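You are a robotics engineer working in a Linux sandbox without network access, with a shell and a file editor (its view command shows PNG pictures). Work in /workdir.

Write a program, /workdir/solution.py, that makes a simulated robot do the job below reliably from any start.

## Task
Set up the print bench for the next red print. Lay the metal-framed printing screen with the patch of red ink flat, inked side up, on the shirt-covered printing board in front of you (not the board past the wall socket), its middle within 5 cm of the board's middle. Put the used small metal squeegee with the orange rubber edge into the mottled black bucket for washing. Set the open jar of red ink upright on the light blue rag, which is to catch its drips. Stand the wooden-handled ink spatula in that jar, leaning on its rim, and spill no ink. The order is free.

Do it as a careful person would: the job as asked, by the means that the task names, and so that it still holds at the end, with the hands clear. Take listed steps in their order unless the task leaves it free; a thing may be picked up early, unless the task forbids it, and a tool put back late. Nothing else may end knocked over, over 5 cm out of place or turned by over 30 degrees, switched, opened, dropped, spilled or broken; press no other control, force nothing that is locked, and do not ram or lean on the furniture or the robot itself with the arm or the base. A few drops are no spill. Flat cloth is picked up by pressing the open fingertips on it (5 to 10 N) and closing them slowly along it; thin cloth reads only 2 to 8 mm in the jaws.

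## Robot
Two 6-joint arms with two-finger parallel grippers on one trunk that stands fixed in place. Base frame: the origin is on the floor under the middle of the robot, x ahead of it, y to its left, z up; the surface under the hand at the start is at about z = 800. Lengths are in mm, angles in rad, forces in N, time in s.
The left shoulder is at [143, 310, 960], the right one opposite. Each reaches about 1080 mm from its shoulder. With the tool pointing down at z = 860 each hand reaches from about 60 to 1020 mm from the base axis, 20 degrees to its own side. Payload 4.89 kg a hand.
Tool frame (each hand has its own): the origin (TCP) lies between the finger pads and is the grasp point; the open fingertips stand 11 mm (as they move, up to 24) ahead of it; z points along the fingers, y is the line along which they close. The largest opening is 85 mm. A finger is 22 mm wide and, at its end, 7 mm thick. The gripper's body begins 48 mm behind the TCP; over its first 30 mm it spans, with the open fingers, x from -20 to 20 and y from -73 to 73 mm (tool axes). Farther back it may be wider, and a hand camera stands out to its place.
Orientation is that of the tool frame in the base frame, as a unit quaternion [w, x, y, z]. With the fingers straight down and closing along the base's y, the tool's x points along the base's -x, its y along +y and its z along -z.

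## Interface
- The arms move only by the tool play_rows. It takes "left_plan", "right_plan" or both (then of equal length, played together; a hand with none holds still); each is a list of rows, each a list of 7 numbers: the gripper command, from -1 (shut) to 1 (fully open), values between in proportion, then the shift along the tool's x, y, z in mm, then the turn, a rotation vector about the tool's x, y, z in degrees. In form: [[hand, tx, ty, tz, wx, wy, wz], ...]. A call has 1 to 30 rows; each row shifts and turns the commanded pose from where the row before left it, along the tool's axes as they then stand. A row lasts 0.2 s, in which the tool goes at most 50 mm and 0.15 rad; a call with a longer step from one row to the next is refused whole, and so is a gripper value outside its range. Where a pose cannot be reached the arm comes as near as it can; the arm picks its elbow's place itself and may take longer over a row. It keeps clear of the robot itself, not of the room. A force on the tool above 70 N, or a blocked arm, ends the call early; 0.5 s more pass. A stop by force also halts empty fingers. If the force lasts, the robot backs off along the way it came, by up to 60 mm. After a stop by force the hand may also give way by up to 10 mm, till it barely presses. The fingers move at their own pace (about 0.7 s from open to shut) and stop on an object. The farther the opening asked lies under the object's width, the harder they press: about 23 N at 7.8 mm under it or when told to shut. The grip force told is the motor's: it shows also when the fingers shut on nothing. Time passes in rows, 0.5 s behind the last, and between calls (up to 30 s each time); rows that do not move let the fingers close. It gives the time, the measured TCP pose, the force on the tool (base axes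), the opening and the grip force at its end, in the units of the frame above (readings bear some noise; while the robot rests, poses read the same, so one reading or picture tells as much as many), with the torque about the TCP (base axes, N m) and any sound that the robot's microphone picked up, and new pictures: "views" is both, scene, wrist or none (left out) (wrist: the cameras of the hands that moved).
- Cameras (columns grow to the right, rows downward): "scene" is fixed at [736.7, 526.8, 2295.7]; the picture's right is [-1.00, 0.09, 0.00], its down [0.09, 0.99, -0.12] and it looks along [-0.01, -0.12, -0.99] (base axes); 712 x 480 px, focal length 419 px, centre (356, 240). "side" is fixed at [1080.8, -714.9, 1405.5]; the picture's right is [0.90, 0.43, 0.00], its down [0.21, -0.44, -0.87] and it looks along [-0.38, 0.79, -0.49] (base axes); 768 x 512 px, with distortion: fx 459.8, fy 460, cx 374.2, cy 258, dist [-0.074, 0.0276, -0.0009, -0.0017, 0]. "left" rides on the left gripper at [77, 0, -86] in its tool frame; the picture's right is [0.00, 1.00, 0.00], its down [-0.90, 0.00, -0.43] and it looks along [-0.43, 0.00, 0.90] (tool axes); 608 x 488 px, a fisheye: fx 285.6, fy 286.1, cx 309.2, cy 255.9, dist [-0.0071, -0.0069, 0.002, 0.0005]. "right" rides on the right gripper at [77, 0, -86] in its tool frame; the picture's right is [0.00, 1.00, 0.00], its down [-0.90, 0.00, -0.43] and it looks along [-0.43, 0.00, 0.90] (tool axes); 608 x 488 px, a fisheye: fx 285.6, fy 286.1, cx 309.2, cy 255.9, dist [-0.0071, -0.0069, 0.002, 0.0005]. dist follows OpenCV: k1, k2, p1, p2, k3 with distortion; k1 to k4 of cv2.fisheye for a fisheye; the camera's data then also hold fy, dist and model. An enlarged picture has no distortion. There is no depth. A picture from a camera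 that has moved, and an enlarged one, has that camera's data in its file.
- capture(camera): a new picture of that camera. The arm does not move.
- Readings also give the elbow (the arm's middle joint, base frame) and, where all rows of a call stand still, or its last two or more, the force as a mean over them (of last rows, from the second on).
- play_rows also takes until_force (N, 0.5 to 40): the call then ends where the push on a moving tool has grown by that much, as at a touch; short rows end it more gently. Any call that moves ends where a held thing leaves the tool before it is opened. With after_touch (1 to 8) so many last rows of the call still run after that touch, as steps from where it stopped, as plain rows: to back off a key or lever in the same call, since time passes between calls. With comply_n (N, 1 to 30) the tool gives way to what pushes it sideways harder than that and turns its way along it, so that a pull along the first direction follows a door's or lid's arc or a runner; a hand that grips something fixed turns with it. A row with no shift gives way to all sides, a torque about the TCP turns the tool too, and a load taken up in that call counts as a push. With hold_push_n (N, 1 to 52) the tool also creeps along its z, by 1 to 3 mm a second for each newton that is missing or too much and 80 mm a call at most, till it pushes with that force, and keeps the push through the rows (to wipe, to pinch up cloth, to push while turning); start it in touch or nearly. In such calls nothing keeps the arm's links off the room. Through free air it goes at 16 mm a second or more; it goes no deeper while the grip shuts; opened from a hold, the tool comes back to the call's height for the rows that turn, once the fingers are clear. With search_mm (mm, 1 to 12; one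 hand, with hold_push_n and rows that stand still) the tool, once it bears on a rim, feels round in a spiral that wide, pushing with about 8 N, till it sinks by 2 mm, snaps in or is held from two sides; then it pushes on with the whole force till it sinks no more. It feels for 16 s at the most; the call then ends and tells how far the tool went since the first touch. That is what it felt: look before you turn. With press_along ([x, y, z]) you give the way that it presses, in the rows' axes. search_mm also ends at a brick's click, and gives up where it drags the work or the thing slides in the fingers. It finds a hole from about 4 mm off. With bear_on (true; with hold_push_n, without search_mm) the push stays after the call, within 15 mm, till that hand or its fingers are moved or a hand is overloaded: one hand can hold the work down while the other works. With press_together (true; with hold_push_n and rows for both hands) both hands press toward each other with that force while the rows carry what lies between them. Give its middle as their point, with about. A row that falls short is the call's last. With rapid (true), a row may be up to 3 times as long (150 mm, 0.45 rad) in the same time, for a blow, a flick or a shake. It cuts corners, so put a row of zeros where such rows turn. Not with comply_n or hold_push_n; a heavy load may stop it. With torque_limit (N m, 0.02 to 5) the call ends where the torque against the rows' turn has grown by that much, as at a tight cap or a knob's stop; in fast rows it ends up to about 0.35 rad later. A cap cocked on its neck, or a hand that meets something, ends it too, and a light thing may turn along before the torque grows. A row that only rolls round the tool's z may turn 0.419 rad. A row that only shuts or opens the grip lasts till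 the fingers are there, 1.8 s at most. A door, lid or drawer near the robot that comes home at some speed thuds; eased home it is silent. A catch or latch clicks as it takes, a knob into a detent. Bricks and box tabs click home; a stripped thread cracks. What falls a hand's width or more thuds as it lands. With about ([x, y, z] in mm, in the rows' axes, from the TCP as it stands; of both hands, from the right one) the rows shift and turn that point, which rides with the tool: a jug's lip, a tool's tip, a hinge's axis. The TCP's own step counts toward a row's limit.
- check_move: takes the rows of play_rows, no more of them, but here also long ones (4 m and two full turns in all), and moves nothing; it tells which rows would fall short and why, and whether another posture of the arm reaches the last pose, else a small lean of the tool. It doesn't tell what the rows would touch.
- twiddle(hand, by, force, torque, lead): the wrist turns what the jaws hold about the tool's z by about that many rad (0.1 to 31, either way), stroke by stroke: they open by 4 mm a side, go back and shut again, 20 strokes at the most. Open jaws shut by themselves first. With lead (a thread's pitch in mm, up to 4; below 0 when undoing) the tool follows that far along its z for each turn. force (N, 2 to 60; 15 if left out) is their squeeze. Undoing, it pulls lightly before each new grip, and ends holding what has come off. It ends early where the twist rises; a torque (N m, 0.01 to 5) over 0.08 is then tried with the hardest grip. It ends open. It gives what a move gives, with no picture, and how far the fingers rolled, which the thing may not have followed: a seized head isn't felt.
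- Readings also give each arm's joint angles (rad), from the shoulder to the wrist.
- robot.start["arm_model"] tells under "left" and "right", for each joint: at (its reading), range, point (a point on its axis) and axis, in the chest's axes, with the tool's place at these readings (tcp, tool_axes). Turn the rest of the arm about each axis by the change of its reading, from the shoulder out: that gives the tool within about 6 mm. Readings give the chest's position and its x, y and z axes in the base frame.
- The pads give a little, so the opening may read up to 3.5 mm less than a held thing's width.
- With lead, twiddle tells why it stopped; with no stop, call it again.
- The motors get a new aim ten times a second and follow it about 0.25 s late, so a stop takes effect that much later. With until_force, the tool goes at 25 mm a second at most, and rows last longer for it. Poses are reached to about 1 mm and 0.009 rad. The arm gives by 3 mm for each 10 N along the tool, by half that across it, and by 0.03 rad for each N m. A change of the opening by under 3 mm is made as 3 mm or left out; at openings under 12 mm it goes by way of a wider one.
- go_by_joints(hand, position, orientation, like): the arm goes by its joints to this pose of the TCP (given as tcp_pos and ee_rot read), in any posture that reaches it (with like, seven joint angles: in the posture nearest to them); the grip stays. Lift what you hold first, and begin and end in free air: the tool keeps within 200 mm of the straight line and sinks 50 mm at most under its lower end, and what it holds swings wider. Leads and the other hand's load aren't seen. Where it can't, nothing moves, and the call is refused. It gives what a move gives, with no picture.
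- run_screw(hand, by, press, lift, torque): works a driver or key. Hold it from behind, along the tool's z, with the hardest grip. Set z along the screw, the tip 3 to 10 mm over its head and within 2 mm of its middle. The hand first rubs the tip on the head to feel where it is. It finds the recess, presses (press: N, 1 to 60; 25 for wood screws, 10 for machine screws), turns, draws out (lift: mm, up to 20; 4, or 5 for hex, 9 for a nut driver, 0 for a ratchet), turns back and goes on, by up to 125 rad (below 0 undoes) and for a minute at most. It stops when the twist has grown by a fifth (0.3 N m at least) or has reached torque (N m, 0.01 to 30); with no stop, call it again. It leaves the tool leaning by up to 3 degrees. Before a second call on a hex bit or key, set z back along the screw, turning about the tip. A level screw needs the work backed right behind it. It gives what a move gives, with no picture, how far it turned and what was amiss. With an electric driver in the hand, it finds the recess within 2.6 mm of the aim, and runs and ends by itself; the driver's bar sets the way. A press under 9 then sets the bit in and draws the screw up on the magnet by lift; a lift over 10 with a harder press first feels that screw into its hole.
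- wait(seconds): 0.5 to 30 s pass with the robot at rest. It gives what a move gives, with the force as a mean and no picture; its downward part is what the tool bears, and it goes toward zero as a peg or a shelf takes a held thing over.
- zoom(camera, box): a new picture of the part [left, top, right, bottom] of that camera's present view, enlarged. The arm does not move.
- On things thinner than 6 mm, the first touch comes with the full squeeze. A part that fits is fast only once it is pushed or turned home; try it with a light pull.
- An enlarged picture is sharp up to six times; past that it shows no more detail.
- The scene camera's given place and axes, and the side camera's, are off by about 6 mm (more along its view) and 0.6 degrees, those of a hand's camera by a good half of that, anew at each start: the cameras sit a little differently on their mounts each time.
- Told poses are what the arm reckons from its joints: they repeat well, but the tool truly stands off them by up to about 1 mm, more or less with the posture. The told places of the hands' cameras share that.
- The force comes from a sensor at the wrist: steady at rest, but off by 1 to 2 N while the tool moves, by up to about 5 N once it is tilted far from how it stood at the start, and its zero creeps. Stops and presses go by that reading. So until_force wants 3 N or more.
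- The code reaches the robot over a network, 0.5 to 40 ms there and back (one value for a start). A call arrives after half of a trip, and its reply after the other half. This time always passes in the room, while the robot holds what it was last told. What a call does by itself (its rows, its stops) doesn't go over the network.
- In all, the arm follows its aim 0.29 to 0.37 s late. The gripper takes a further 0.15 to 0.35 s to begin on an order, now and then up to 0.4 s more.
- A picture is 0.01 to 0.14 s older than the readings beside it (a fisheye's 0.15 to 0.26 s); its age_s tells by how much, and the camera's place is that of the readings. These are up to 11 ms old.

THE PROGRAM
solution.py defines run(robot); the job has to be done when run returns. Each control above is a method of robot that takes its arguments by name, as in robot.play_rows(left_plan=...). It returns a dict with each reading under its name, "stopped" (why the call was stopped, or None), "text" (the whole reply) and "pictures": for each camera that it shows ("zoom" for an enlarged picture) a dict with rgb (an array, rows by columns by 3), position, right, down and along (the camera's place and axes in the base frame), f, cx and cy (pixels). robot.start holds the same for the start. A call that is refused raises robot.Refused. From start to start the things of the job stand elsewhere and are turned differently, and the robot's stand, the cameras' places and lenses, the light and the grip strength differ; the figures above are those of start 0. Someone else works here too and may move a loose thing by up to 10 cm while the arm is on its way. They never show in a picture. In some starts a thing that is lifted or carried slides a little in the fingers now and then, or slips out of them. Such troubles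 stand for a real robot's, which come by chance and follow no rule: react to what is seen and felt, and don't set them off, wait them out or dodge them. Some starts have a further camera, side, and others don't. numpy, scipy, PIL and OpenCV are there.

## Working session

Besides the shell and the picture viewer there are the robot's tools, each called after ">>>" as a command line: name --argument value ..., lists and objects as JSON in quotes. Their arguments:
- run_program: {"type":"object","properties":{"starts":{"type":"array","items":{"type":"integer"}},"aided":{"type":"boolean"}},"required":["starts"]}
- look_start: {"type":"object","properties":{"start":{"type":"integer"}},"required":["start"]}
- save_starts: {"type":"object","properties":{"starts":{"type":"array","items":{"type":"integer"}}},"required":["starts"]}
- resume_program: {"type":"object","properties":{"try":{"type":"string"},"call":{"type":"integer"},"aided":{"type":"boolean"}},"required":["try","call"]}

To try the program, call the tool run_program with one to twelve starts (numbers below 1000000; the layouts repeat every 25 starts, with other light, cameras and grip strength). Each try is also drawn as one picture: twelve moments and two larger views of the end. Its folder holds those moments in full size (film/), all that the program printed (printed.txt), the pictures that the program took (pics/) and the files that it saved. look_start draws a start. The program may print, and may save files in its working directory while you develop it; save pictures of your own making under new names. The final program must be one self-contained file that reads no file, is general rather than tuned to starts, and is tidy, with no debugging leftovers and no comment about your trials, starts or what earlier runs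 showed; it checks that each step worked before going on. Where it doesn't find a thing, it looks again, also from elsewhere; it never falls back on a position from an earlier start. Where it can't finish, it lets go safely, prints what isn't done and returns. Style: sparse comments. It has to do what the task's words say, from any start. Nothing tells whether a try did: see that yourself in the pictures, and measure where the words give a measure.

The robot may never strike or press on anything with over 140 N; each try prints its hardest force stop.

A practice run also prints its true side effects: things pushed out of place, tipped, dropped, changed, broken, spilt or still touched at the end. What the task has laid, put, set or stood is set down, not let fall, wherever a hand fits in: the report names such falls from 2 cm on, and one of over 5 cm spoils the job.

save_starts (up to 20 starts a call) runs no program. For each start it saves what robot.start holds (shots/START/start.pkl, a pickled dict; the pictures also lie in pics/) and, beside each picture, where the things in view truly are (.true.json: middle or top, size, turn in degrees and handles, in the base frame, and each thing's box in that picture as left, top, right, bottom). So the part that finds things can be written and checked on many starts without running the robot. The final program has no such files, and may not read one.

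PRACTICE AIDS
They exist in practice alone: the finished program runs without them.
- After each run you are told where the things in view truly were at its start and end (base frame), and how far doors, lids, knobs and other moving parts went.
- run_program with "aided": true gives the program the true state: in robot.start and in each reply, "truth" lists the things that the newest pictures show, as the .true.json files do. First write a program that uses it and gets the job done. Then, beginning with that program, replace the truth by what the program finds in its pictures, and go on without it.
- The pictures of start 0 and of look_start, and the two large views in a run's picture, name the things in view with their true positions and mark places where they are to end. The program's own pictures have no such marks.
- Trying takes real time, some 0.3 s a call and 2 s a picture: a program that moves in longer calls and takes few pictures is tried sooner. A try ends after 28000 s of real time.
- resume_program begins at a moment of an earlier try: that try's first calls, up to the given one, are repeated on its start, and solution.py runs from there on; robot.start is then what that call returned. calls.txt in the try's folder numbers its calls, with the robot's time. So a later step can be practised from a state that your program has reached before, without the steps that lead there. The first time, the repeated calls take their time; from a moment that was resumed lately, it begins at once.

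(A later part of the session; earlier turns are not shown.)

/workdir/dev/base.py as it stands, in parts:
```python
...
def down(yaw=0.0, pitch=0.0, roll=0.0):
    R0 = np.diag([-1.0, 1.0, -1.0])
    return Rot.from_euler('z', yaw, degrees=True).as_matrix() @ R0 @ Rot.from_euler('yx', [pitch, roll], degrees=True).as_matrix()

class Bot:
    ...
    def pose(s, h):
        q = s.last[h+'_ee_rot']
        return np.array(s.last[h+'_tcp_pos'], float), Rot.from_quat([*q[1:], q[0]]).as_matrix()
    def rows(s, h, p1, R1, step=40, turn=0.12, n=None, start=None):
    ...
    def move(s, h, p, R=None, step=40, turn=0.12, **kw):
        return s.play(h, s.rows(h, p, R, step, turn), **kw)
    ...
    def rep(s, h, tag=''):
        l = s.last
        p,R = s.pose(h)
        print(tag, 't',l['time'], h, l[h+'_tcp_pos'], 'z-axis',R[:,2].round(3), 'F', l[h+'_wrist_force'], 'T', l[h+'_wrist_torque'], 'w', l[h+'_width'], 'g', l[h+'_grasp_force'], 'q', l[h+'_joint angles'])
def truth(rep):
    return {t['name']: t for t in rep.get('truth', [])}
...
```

```bash
cd /workdir; for D in $(ls -d runs/* | tail -2); do echo $D; cut -c1-420 $D/printed.txt | grep -v "force on the tool changed"; done
```

```text
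runs/008_start0
touch t 6.9 left [370.5, 887.2, 842.1] z-axis [ 0.004  0.26  -0.966] F [-0.6, -0.7, 0.2] T [0.09, -0.09, 0.0] w 0.0 g 17.6 q [-1.183, 0.36, 0.0, 2.108, 2.716, 1.665, -1.196]
dragged t 9.8 left [452.5, 897.5, 842.3] z-axis [-0.004  0.266 -0.964] F [-3.5, -1.7, 6.7] T [0.04, -0.11, -0.01] w 0.0 g 17.8 q [-1.047, 0.466, 0.0, 1.929, 2.627, 1.709, -1.061]
time: 9.8
left_tcp_pos: [452.5, 897.5, 842.3]
left_ee_rot: [-0.002, -0.002, 0.991, 0.134]
left_wrist_force: [-3.5, -1.7, 6.7]
left_wrist_torque: [0.04, -0.11, -0.01]
left_width: 0.0
left_grasp_force: 17.8
left_joint angles: [-1.047, 0.466, 0.0, 1.929, 2.627, 1.709, -1.061]
left_elbow: [162.1, 581.8,
    small squeegee [454.0, 907.0, 810.0] 149.0 4 [794.0, 825.0]
touch t 16.6 left [452.3, 903.8, 834.9] z-axis [ 0.004  0.    -1.   ] F [-0.7, 0.3, 0.3] T [-0.03, -0.1, 0.0] w 70.3 g 0.1 q [-1.108, 0.513, 0.0, 1.761, 2.274, 1.567, -0.082]
turned t 19.4 left [452.8, 904.6, 836.0] z-axis [ 0.011  0.006 -1.   ] F [0.5, -0.4, 9.7] T [0.09, -0.49, -0.06] w 65.3 g 3.7 q [-1.108, 0.511, 0.0, 1.763, 2.285, 1.564, 0.461]
    small squeegee [451.0, 915.0, 810.0] 166.0 4 [794.0, 825.0]
dragged t 22.3 left [370.4, 903.0, 834.9] z-axis [-0.007  0.004 -1.   ] F [1.3, 0.1, 6.7] T [0.14, -0.22, -0.01] w 71.3 g 2.6 q [-1.232, 0.424, 0.0, 1.908, 2.334, 1.578, 0.339]
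    small squeegee [371.0, 914.0, 810.0] 165.0 4 [794.0, 825.0]
touch t 26.9 left [360.1, 903.3, 842.8] z-axis [-0.016 -0.004 -1.   ] F [-0.5, 0.0, 0.4] T [0.0, -0.05, 0.01] w 20.4 g 0.1 q [-1.246, 0.405, 0.0, 1.909, 2.306, 1.585, 0.332]
dragged t 28.8 left [326.4, 904.4, 842.5] z-axis [-0.008  0.003 -1.   ] F [2.5, 0.8, 7.2] T [0.09, -0.22, 0.0] w 20.9 g 1.7 q [-1.309, 0.372, 0.0, 1.965, 2.339, 1.58, 0.271]
    small squeegee [339.0, 915.0, 810.0] 165.0 4 [794.0, 825.0]
    small squeegee [339.0, 915.0, 810.0] 165.0 4 [794.0, 825.0]
75 1 [-0.  1.  0.] every row is in reach
75 -1 [ 0. -1. -0.] every row is in reach
60 1 [-0.  1.  0.] every row is in reach
60 -1 [ 0. -1. -0.] every row is in reach
45 1 [-0.  1.  0.] every row is in reach
45 -1 [ 0. -1. -0.] every row is in reach
pre t 33.7 left [248.5, 911.1, 839.9] z-axis [ 0.867 -0.004 -0.499] F [1.7, 1.1, -0.3] T [-0.1, 0.09, -0.09] w 60.5 g 0.0 q [-1.89, 0.445, 0.0, 2.152, 2.093, 0.606, -0.588]
in t 36.3 left [290.0, 910.9, 814.9] z-axis [ 0.866  0.004 -0.5  ] F [0.9, 1.9, -0.4] T [-0.16, 0.0, -0.21] w 60.5 g 0.1 q [-1.806, 0.525, 0.0, 2.18, 2.327, 0.567, -0.436]
shut t 38.2 left [288.0, 911.6, 816.6] z-axis [ 0.87   0.005 -0.493] F [-5.5, -1.1, 4.5] T [0.14, -0.12, -0.18] w 32.4 g 22.9 q [-1.812, 0.524, 0.0, 2.178, 2.309, 0.562, -0.459]
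    small squeegee [338.0, 916.0, 812.0] 165.0 1 [799.0, 824.0]
up t 39.3 left [290.0, 911.3, 835.8] z-axis [ 0.868 -0.002 -0.497] F [0.3, 0.3, 3.3] T [0.01, -0.45, -0.15] w 25.7 g 22.6 q [-1.806, 0.475, 0.0, 2.169, 2.255, 0.567, -0.445]
    small squeegee [343.0, 917.0, 822.0] 165.0 10 [799.0, 846.0]
up t 40.4 left [291.0, 911.4, 855.7] z-axis [ 0.867  0.    -0.499] F [2.4, 0.8, 2.0] T [0.0, -0.42, -0.16] w 19.7 g 22.4 q [-1.803, 0.424, 0.0, 2.166, 2.208, 0.565, -0.443]
    small squeegee [344.0, 917.0, 833.0] 165.0 21 [798.0, 868.0]
up t 41.5 left [291.1, 911.8, 874.9] z-axis [ 0.858 -0.    -0.513] F [1.6, 1.4, -2.2] T [-0.13, 0.06, -0.13] w 16.1 g 23.0 q [-1.799, 0.375, 0.0, 2.155, 2.164, 0.581, -0.422]
    small squeegee [341.0, 918.0, 845.0] 165.0 30 [801.0, 889.0]
up t 42.6 left [291.2, 911.8, 895.4] z-axis [ 0.865 -0.005 -0.501] F [1.1, 1.5, -1.6] T [-0.13, 0.09, -0.17] w 16.1 g 23.2 q [-1.803, 0.333, 0.0, 2.14, 2.087, 0.571, -0.449]
    small squeegee [341.0, 918.0, 866.0] 164.0 30 [823.0, 910.0]
hang t 46.0 left [398.5, 915.2, 1079.6] z-axis [ 0.004  0.007 -1.   ] F [-1.0, -0.4, -2.1] T [0.03, -0.13, -0.01] w 16.1 g 22.5 q [-1.197, 0.223, 0.0, 1.484, 1.716, 1.569, 0.377]
    small squeegee [399.0, 921.0, 1020.0] 91.0 90 [952.0, 1087.0]
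STOP stopped in row 5 (left hand): the held thing left the tool; the commanded pose is now the measured one
over t 47.6 left [392.2, 745.9, 1080.8] z-axis [-0.003 -0.    -1.   ] F [-0.6, 0.2, 0.0] T [-0.02, -0.07, 0.0] w 0.0 g 18.5 q [-1.068, -0.096, 0.0, 1.822, 1.724, 1.573, 0.506]
    small squeegee [394.0, 777.0, 855.0] -1.0 91 [800.0, 910.0]
low t 56.2 left [388.7, 638.9, 920.1] z-axis [-0.001 -0.001 -1.   ] F [-0.4, -0.3, 0.0] T [0.05, -0.05, 0.01] w 0.0 g 18.2 q [-0.934, -0.124, 0.0, 2.288, 2.161, 1.571, 0.641]
touch t 62.0 left [389.2, 639.2, 859.1] z-axis [-0.001 -0.001 -1.   ] F [-0.1, -0.1, 0.2] T [0.0, -0.01, 0.01] w 0.0 g 18.4 q [-0.934, 0.005, 0.0, 2.374, 2.377, 1.571, 0.632]
    small squeegee [394.0, 777.0, 855.0] -47.0 90 [800.0, 910.0]
    small squeegee [394.0, 777.0, 855.0] -47.0 90 [800.0, 910.0]
runs/008_start14
touch t 7.7 left [439.3, 708.4, 841.4] z-axis [ 0.004  0.26  -0.966] F [-0.9, 0.5, 1.1] T [-0.1, -0.14, -0.04] w 0.0 g 25.6 q [-0.846, 0.223, 0.0, 2.299, 2.726, 1.742, -0.862]
dragged t 10.1 left [407.2, 649.6, 841.0] z-axis [ 0.007  0.272 -0.962] F [1.0, 6.1, 17.9] T [0.11, -0.28, -0.05] w 0.0 g 25.0 q [-0.801, 0.112, 0.0, 2.454, 2.77, 1.756, -0.815]
time: 10.1
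left_tcp_pos: [407.2, 649.6, 841.0]
left_ee_rot: [0.004, -0.002, 0.99, 0.137]
left_wrist_force: [1.0, 6.1, 17.9]
left_wrist_torque: [0.11, -0.28, -0.05]
left_width: 0.0
left_grasp_force: 25.0
left_joint angles: [-0.801, 0.112, 0.0, 2.454, 2.77, 1.756, -0.815]
left_elbow: [98.2, 449.0, 138
    small squeegee [408.0, 661.0, 810.0] 169.0 4 [794.0, 825.0]
touch t 17.6 left [407.4, 656.9, 834.5] z-axis [ 0.  0. -1.] F [-0.5, -0.1, 1.3] T [0.01, -0.08, 0.01] w 70.0 g 0.1 q [-0.923, 0.124, 0.0, 2.339, 2.464, 1.571, 0.452]
turned t 18.9 left [407.6, 657.0, 834.0] z-axis [ 0.006  0.008 -1.   ] F [1.0, -0.3, 7.4] T [0.12, 0.03, -0.16] w 70.7 g 2.0 q [-0.922, 0.124, 0.0, 2.346, 2.48, 1.571, 0.642]
    small squeegee [408.0, 663.0, 810.0] 175.0 4 [794.0, 825.0]
dragged t 21.7 left [320.7, 656.8, 834.2] z-axis [ 0.003  0.    -1.   ] F [3.0, -0.8, 7.2] T [0.1, -0.28, -0.02] w 71.1 g 3.1 q [-1.129, -0.038, 0.0, 2.517, 2.48, 1.567, 0.449]
    small squeegee [321.0, 662.0, 810.0] 176.0 4 [794.0, 825.0]
touch t 26.2 left [310.5, 656.9, 842.7] z-axis [-0.006 -0.009 -1.   ] F [-0.1, 0.2, 0.7] T [-0.01, -0.02, 0.01] w 20.4 g 0.0 q [-1.157, -0.082, 0.0, 2.515, 2.423, 1.571, 0.422]
dragged t 28.1 left [276.5, 657.5, 842.4] z-axis [ 0.003 -0.003 -1.   ] F [3.7, 0.5, 8.0] T [0.1, -0.12, -0.03] w 20.7 g 2.0 q [-1.264, -0.154, 0.0, 2.578, 2.421, 1.567, 0.312]
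    small squeegee [289.0, 663.0, 810.0] 175.0 4 [794.0, 825.0]
    small squeegee [288.0, 662.0, 810.0] 175.0 4 [794.0, 825.0]
75 1 [-0.  1.  0.] left hand would fall short: row 6 (row 6: the arm would meet the robot's body; short by 31.0 mm and 0.035 rad; another posture of the arm reaches the last pose)
75 -1 [ 0. -1. -0.] left hand would fall short: row 3, 4, 5, 6, 7, 8 (row 3: the arm would meet the robot's body; short by 15.0 mm and 0.175 rad; another posture of the arm reaches the last pose)
60 1 [-0.  1.  0.] left hand would fall short: row 5, 6, 7, 8 (row 5: the arm would meet the robot's body; short by 2.0 mm and 0.07 rad; another posture of the arm reaches the last pose)
60 -1 [ 0. -1. -0.] left hand would fall short: row 3, 4, 5, 6, 7, 8 (row 3: the arm would meet the robot's body; short by 4.0 mm and 0.035 rad; no clear posture reaches the last pose from here; it does with the tool turned by [0.0, -0.262, 0.0] rad about the base axes)
45 1 [-0.  1.  0.] left hand would fall short: row 8 (row 8: the arm would meet the robot's body; short by 37.0 mm and 0.0 rad; another posture of the arm reaches the last pose)
45 -1 [ 0. -1. -0.] left hand would fall short: row 4, 5, 6, 7, 8 (row 4: the arm would meet the robot's body; short by 13.0 mm and 0.087 rad; no clear posture reaches the last pose from here; it does with the tool turned by [-0.122, -0.192, -0.14] rad about the base axes)
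pre t 32.2 left [227.3, 657.6, 903.8] z-axis [ 0.548  0.003 -0.837] F [1.1, 0.9, -0.7] T [-0.13, 0.08, 0.01] w 60.5 g 0.0 q [-2.018, -0.63, 0.0, 2.649, 1.745, 1.054, -0.51]
in t 33.1 left [227.3, 657.6, 903.8] z-axis [ 0.548  0.003 -0.837] F [1.1, 0.7, -1.3] T [-0.1, 0.02, 0.02] w 60.5 g 0.0 q [-2.018, -0.63, 0.0, 2.649, 1.745, 1.054, -0.51]
shut t 35.1 left [227.3, 657.6, 903.8] z-axis [ 0.548  0.003 -0.837] F [1.0, 1.0, -1.1] T [-0.15, 0.04, 0.0] w 0.0 g 25.7 q [-2.018, -0.63, 0.0, 2.649, 1.745, 1.054, -0.51]
    small squeegee [288.0, 662.0, 810.0] 175.0 4 [794.0, 825.0]
up t 36.0 left [227.3, 657.6, 903.8] z-axis [ 0.548  0.003 -0.837] F [0.7, 0.7, -1.3] T [-0.1, -0.02, 0.03] w 0.0 g 25.0 q [-2.018, -0.63, 0.0, 2.649, 1.745, 1.054, -0.51]
    small squeegee [288.0, 662.0, 810.0] 175.0 4 [794.0, 825.0]
up t 36.9 left [227.3, 657.6, 903.8] z-axis [ 0.548  0.003 -0.837] F [1.2, 0.8, -0.8] T [-0.1, 0.08, 0.02] w 0.0 g 25.1 q [-2.018, -0.63, 0.0, 2.649, 1.745, 1.054, -0.51]
    small squeegee [288.0, 662.0, 810.0] 175.0 4 [794.0, 825.0]
up t 37.8 left [227.3, 657.6, 903.8] z-axis [ 0.548  0.003 -0.837] F [1.2, 1.0, -1.0] T [-0.14, 0.06, 0.01] w 0.0 g 24.7 q [-2.018, -0.63, 0.0, 2.649, 1.745, 1.054, -0.51]
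    small squeegee [288.0, 662.0, 810.0] 175.0 4 [794.0, 825.0]
up t 38.6 left [227.3, 657.6, 903.8] z-axis [ 0.548  0.003 -0.837] F [1.2, 0.9, -1.0] T [-0.14, 0.07, 0.01] w 0.0 g 24.8 q [-2.018, -0.63, 0.0, 2.649, 1.745, 1.054, -0.51]
    small squeegee [288.0, 662.0, 810.0] 175.0 4 [794.0, 825.0]
hang t 40.7 left [348.9, 661.1, 1080.3] z-axis [ 0.     0.003 -1.   ] F [-0.9, 0.4, 0.0] T [-0.07, -0.13, 0.01] w 0.0 g 24.2 q [-1.059, -0.333, 0.0, 2.004, 1.674, 1.573, 0.508]
    small squeegee [288.0, 662.0, 810.0] 175.0 4 [794.0, 825.0]
over t 43.4 left [366.1, 286.7, 1080.7] z-axis [ 0.     0.006 -1.   ] F [-0.2, 1.0, 0.3] T [-0.19, -0.01, 0.01] w 0.0 g 24.6 q [0.002, -0.45, 0.0, 2.072, 1.621, 1.576, 1.571]
    small squeegee [288.0, 662.0, 810.0] 175.0 4 [794.0, 825.0]
low t 50.5 left [368.0, 286.3, 919.8] z-axis [ 0.001 -0.007 -1.   ] F [-0.4, -0.3, 0.8] T [0.03, -0.06, 0.01] w 0.0 g 25.3 q [-0.005, -0.307, 0.0, 2.424, 2.119, 1.564, 1.569]
touch t 55.2 left [365.7, 286.4, 859.8] z-axis [ 0.001 -0.007 -1.   ] F [0.2, -0.1, -0.1] T [0.01, 0.03, 0.02] w 0.0 g 25.1 q [-0.007, -0.173, 0.0, 2.529, 2.358, 1.564, 1.567]
    small squeegee [288.0, 662.0, 810.0] 175.0 4 [794.0, 825.0]
    small squeegee [288.0, 662.0, 810.0] 175.0 4 [794.0, 825.0]
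```

```bash
cd /workdir; cat >> dev/base.py <<'E'
def frame(z, y):
    z = np.array(z,float); z/=np.linalg.norm(z); y = np.array(y,float); y-=z*(y@z); y/=np.linalg.norm(y)
    return np.stack([np.cross(y,z),y,z],1)
def uv(a): return np.array([np.cos(np.radians(a)),np.sin(np.radians(a)),0.])
def show(b, name):
    t = truth(b.last).get(name)
    if t: print('   ', name, t['centre'], t['yaw'], t['tilt'], t['foot_top_z'])
    return t
def fold(h,p,R):
    s=1 if h=='left' else -1
    w=np.array(p,float)-242*R[:,2]-[60,420*s,960]
    a=np.arctan2(w[1],w[0])+s*np.arcsin(min(1,133.5/np.hypot(*w[:2])))
    d=np.array([np.cos(a),np.sin(a),0]); n=np.array([-d[1],d[0],0])
    v=np.cross(R[:,2],n); v/=np.linalg.norm(v)
    w4=w-100*v; r=np.hypot(w4@d,w4[2])
    q2=np.pi/2-np.arctan2(w4[2],w4@d)-np.arccos(np.clip((425**2+r*r-392**2)/(2*425*r),-1,1))
    return round(-s*a,2), round(q2,2), int(r)
E
cat > dev/e7.py <<'E'
def run(robot):
    b = Bot(robot); h='left'
    b.move('right',[450,-450,1150],down(0))
    b.move(h,[330,690,950],down(90)); b.rep(h); print(fold(h,*b.pose(h)))
    for y in (600,650,700):
      for az in (0,-20,-40):
        for pit in (45,60,75):
          out=[]
          for back,up in ((0,0),(45,0),(0,60)):
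            a=np.radians(pit); R = frame(np.sin(a)*uv(az)-[0,0,np.cos(a)],[0,0,-1])
            p=np.array([248,y+242*np.sin(a)*np.sin(np.radians(az)),815+up])-back*R[:,2]
            t=robot.check_move(left_plan=b.rows(h,p,R,n=1))['text']
            out.append(('ok ' if 'every row' in t else 'NO '+t.split('(row 1: ')[-1][:40].replace('the arm would meet ',''))+str(fold(h,p,R)).replace('np.float64',''))
          print(y,az,pit,' | '.join(out))
E
cat dev/base.py dev/e7.py > solution.py
```

```text
(no output)
```

>>> run_program --starts '[14]' --aided true

```text
start 14: the program ran to its end; ended at 7 s after 83 calls; force stops 0; side effects: none; picture: runs/009_start14/film.png
truly, at the start (base frame, mm): inking screen middle [881.0, 530.0, 827.0], turned -90.0 degrees; left platen top [878.0, -110.0, 812.0], turned -90.0 degrees; small squeegee middle [439.0, 718.0, 810.0], turned 175.0 degrees; small bucket middle [367.0, 287.0, 880.0], turned -176.0 degrees; red ink jar middle [388.0, -223.0, 843.0], turned 83.0 degrees; wiping rag middle [400.0, -39.0, 802.0], its own corners [[295.0, 48.0, 800.0], [310.0, -143.0, 800.0], [501.0, -124.0, 800.0], [485.0, 65.0, 800.0]], 96% lying open; ink spatula middle [313.0, -350.0, 808.0], turned 0.0 degrees; red jar top [388.0, -223.0, 804.0], turned 83.0 degrees
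truly, at the end (base frame, mm): inking screen middle [881.0, 530.0, 827.0], turned -90.0 degrees; left platen top [878.0, -110.0, 812.0], turned -90.0 degrees; small squeegee middle [439.0, 718.0, 810.0], turned 175.0 degrees; small bucket middle [370.0, 289.0, 880.0], turned -178.0 degrees; red ink jar middle [388.0, -223.0, 843.0], turned 83.0 degrees; wiping rag middle [400.0, -39.0, 802.0], its own corners [[295.0, 48.0, 800.0], [310.0, -143.0, 800.0], [501.0, -124.0, 800.0], [485.0, 65.0, 800.0]], 96% lying open; ink spatula middle [313.0, -350.0, 808.0], turned 0.0 degrees; red jar top [388.0, -223.0, 804.0], turned 83.0 degrees
y; sho((-2.24), (-0.63), 142)
600 -40 75 NO the robot's body; sho((-2.36), (0.31), 96) | NO the robot's body; sho((-2.38), (0.21), 137) | NO the robot's body; sho((-2.36), (-0.25), 120)
650 0 45 NO the robot's body; sho((-2.11), (-0.21), 122) | NO the robot's body; sho((-2.25), (-0.42), 151) | NO the robot's body; sho((-2.11), (-0.53), 165)
650 0 60 NO the robot's body; sho((-2.28), (0.01), 132) | NO the robot's body; sho((-2.42), (-0.12), 156) | NO the robot's body; sho((-2.28), (-0.34), 164)
650 0 75 NO the robot's body; sho((-2.37), (0.33), 158) | NO the robot's body; sho((-2.51), (0.26), 177) | NO the robot's body; sho((-2.37), (-0.03), 173)
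650 -20 45 NO the robot's body; sho((-2.07), (-0.26), 139) | NO the robot's body; sho((-2.17), (-0.38), 172) | NO the robot's body; sho((-2.07), (-0.53), 182)
650 -20 60 NO the robot's body; sho((-2.23), (-0.02), 143) | NO the robot's body; sho((-2.33), (-0.09), 174) | NO the robot's body; sho((-2.23), (-0.34), 176)
650 -20 75 NO the robot's body; sho((-2.32), (0.31), 161) | NO the robot's body; sho((-2.41), (0.27), 191) | NO the robot's body; sho((-2.32), (-0.03), 177)
650 -40 45 NO the robot's body; sho((-1.93), (-0.25), 151) | NO the robot's body; sho((-2.0), (-0.33), 187) | NO the robot's body; sho((-1.93), (-0.5), 193)
650 -40 60 NO the robot's body; sho((-2.07), (-0.02), 149) | NO the robot's body; sho((-2.13), (-0.07), 185) | NO the robot's body; sho((-2.07), (-0.33), 182)
650 -40 75 NO the robot's body; sho((-2.15), (0.31), 161) | NO the robot's body; sho((-2.21), (0.27), 197) | NO the robot's body; sho((-2.15), (-0.03), 176)
700 0 45 ok ((-2.01), (-0.0), 167) | ok ((-2.12), (-0.18), 189) | ok ((-2.01), (-0.28), 198)
700 0 60 ok ((-2.14), (0.15), 179) | ok ((-2.27), (0.03), 200) | ok ((-2.14), (-0.13), 203)
700 0 75 ok ((-2.22), (0.37), 210) | ok ((-2.35), (0.32), 227) | ok ((-2.22), (0.1), 221)
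700 -20 45 ok ((-1.97), (-0.06), 184) | ok ((-2.06), (-0.17), 213) | ok ((-1.97), (-0.3), 217)
700 -20 60 ok ((-2.1), (0.11), 194) | ok ((-2.19), (0.05), 222) | ok ((-2.1), (-0.14), 219)
700 -20 75 ok ((-2.18), (0.36), 217) | ok ((-2.27), (0.33), 244) | NO the robot's body; sho((-2.18), (0.1), 228)
700 -40 45 ok ((-1.86), (-0.07), 197) | ok ((-1.92), (-0.14), 231) | ok ((-1.86), (-0.29), 231)
700 -40 60 ok ((-1.97), (0.11), 202) | ok ((-2.03), (0.07), 236) | NO the robot's body; sho((-1.97), (-0.14), 227)
700 -40 75 ok ((-2.04), (0.35), 218) | ok ((-2.1), (0.34), 252) | NO the robot's body; sho((-2.04), (0.1), 230)
```

```bash
cd /workdir; ls; ls dev runs; cat dev/base.py; cat dev/geo.py; cat dev/reach.py
```

```text
dev
pics
runs
shots
solution.py
start0
dev:
base.py
e1.py
e2.py
e3.py
e4.py
e5.py
e6.py
e7.py
geo.py
m1.png
m2.png
mont.py
reach.py
summ.py

runs:
003_start0
004_start1
005_start1
006_start1
007_start1
008_start0
008_start14
009_start14
import numpy as np, cv2, json, pickle
from scipy.spatial.transform import Rotation as Rot

def down(yaw=0.0, pitch=0.0, roll=0.0):
    R0 = np.diag([-1.0, 1.0, -1.0])
    return Rot.from_euler('z', yaw, degrees=True).as_matrix() @ R0 @ Rot.from_euler('yx', [pitch, roll], degrees=True).as_matrix()

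class Bot:
    def __init__(s, robot):
        s.r = robot; s.last = robot.start
        s.grip = {h: float(np.clip(robot.start[h+'_width']/42.5-1, -1, 1)) if robot.start[h+'_grasp_force'] < 3 else -1.0 for h in ('left','right')}
    def pose(s, h):
        q = s.last[h+'_ee_rot']
        return np.array(s.last[h+'_tcp_pos'], float), Rot.from_quat([*q[1:], q[0]]).as_matrix()
    def rows(s, h, p1, R1, step=40, turn=0.12, n=None, start=None):
        p0, R0 = start or s.pose(h)
        p1 = np.array(p1, float); R1 = R0 if R1 is None else R1
        w = Rot.from_matrix(R0.T @ R1).as_rotvec()
        n = n or max(1, int(np.ceil(max(np.linalg.norm(p1-p0)/step, np.linalg.norm(w)/turn))))
        out = []
        for k in range(n):
            Rk = R0 @ Rot.from_rotvec(w*k/n).as_matrix()
            out.append([s.grip[h], *(Rk.T @ (p1-p0)/n), *np.degrees(w/n)])
        return [[float(v) for v in r] for r in out]
    def play(s, h, rows, **kw):
        for i in range(0, len(rows), 30):
            s.last = s.r.play_rows(**{h+'_plan': rows[i:i+30]}, **kw)
            if s.last['stopped']:
                print('STOP', s.last['stopped']); break
        return s.last
    def move(s, h, p, R=None, step=40, turn=0.12, **kw):
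        return s.play(h, s.rows(h, p, R, step, turn), **kw)
    def setgrip(s, h, width, n=2):
        s.grip[h] = float(np.clip(width/42.5-1, -1, 1))
        return s.play(h, [[s.grip[h],0,0,0,0,0,0]]*n)
    def rep(s, h, tag=''):
        l = s.last
        p,R = s.pose(h)
        print(tag, 't',l['time'], h, l[h+'_tcp_pos'], 'z-axis',R[:,2].round(3), 'F', l[h+'_wrist_force'], 'T', l[h+'_wrist_torque'], 'w', l[h+'_width'], 'g', l[h+'_grasp_force'], 'q', l[h+'_joint angles'])
def truth(rep):
    return {t['name']: t for t in rep.get('truth', [])}
def frame(z, y):
    z = np.array(z,float); z/=np.linalg.norm(z); y = np.array(y,float); y-=z*(y@z); y/=np.linalg.norm(y)
    return np.stack([np.cross(y,z),y,z],1)
def uv(a): return np.array([np.cos(np.radians(a)),np.sin(np.radians(a)),0.])
def show(b, name):
    t = truth(b.last).get(name)
    if t: print('   ', name, t['centre'], t['yaw'], t['tilt'], t['foot_top_z'])
    return t
def fold(h,p,R):
    s=1 if h=='left' else -1
    w=np.array(p,float)-242*R[:,2]-[60,420*s,960]
    a=np.arctan2(w[1],w[0])+s*np.arcsin(min(1,133.5/np.hypot(*w[:2])))
    d=np.array([np.cos(a),np.sin(a),0]); n=np.array([-d[1],d[0],0])
    v=np.cross(R[:,2],n); v/=np.linalg.norm(v)
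    w4=w-100*v; r=np.hypot(w4@d,w4[2])
    q2=np.pi/2-np.arctan2(w4[2],w4@d)-np.arccos(np.clip((425**2+r*r-392**2)/(2*425*r),-1,1))
    return round(-s*a,2), round(q2,2), int(r)
import numpy as np, cv2, json
def load(f):
    p=json.load(open(f.replace('.png','.json')))
    p={k:(np.array(v,float) if isinstance(v,list) else v) for k,v in p.items()}
    p['rgb']=cv2.imread(f)[...,::-1].copy(); return p
def project(pic,P):
    d=np.asarray(P,float)-pic['position']
    x,y,z=d@pic['right'],d@pic['down'],d@pic['along']
    fy=pic.get('fy',pic['f'])
    if pic.get('model')=='fisheye':
        r=np.hypot(x,y)+1e-9; th=np.arctan2(r,z); k=pic['dist']
        s=th*(1+k[0]*th**2+k[1]*th**4+k[2]*th**6+k[3]*th**8)/r
        return np.stack([pic['cx']+pic['f']*s*x,pic['cy']+fy*s*y],-1)
    x=x/z;y=y/z
    if pic.get('model')=='radial':
        k=pic['dist'];r2=x*x+y*y;s=1+k[0]*r2+k[1]*r2**2+k[4]*r2**3
        x,y=x*s+2*k[2]*x*y+k[3]*(r2+2*x*x),y*s+k[2]*(r2+2*y*y)+2*k[3]*x*y
    return np.stack([pic['cx']+pic['f']*x,pic['cy']+fy*y],-1)
def plane(pic,o,a,b,na,nb,res):
    A,B=np.meshgrid(np.arange(na)*res,np.arange(nb)*res)
    P=np.array(o,float)+A[...,None]*np.array(a,float)+B[...,None]*np.array(b,float)
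    uv=project(pic,P).astype(np.float32)
    return cv2.remap(pic['rgb'],uv[...,0],uv[...,1],cv2.INTER_CUBIC)[...,::-1].copy()
def grid(im,step):
    o=im.copy()
    for x in range(0,im.shape[1],step): cv2.line(o,(x,0),(x,im.shape[0]),(0,255,0),1)
    for y in range(0,im.shape[0],step): cv2.line(o,(0,y),(im.shape[1],y),(0,255,0),1)
    return cv2.addWeighted(im,.7,o,.3,0)
import sys; sys.path.insert(0,'dev')
from base import *
def stretch(h,p,R):
    s=1 if h=='left' else -1
    w=np.array(p,float)-242*R[:,2]-[60,420*s,960]
    a=np.arctan2(w[1],w[0])+s*np.arcsin(133.5/np.hypot(*w[:2]))
    d=np.array([np.cos(a),np.sin(a),0]); n=np.array([-d[1],d[0],0])
    v=np.cross(R[:,2],n); v/=np.linalg.norm(v)
    w4=w-100*v
    return np.hypot(w4@d,w4[2])
if __name__=='__main__':
    print(stretch('left',[965.6,527,879.7],down(0)))
    for name,h,y in (('L s1 start','left',592),('L s1 end c40','left',45),('L s1 end c-110','left',-105),('R pick c140','right',145),('L pick','left',565),('L put c40','left',250),('L put c-110','left',100)):
        for t in (20,25,30,35,40):
            xs=[x for x in range(600,1200,2) if stretch(h,[x,y,860],down(0,-t))<805]
            print(name,t,max(xs),end=' | ')
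        print()
```

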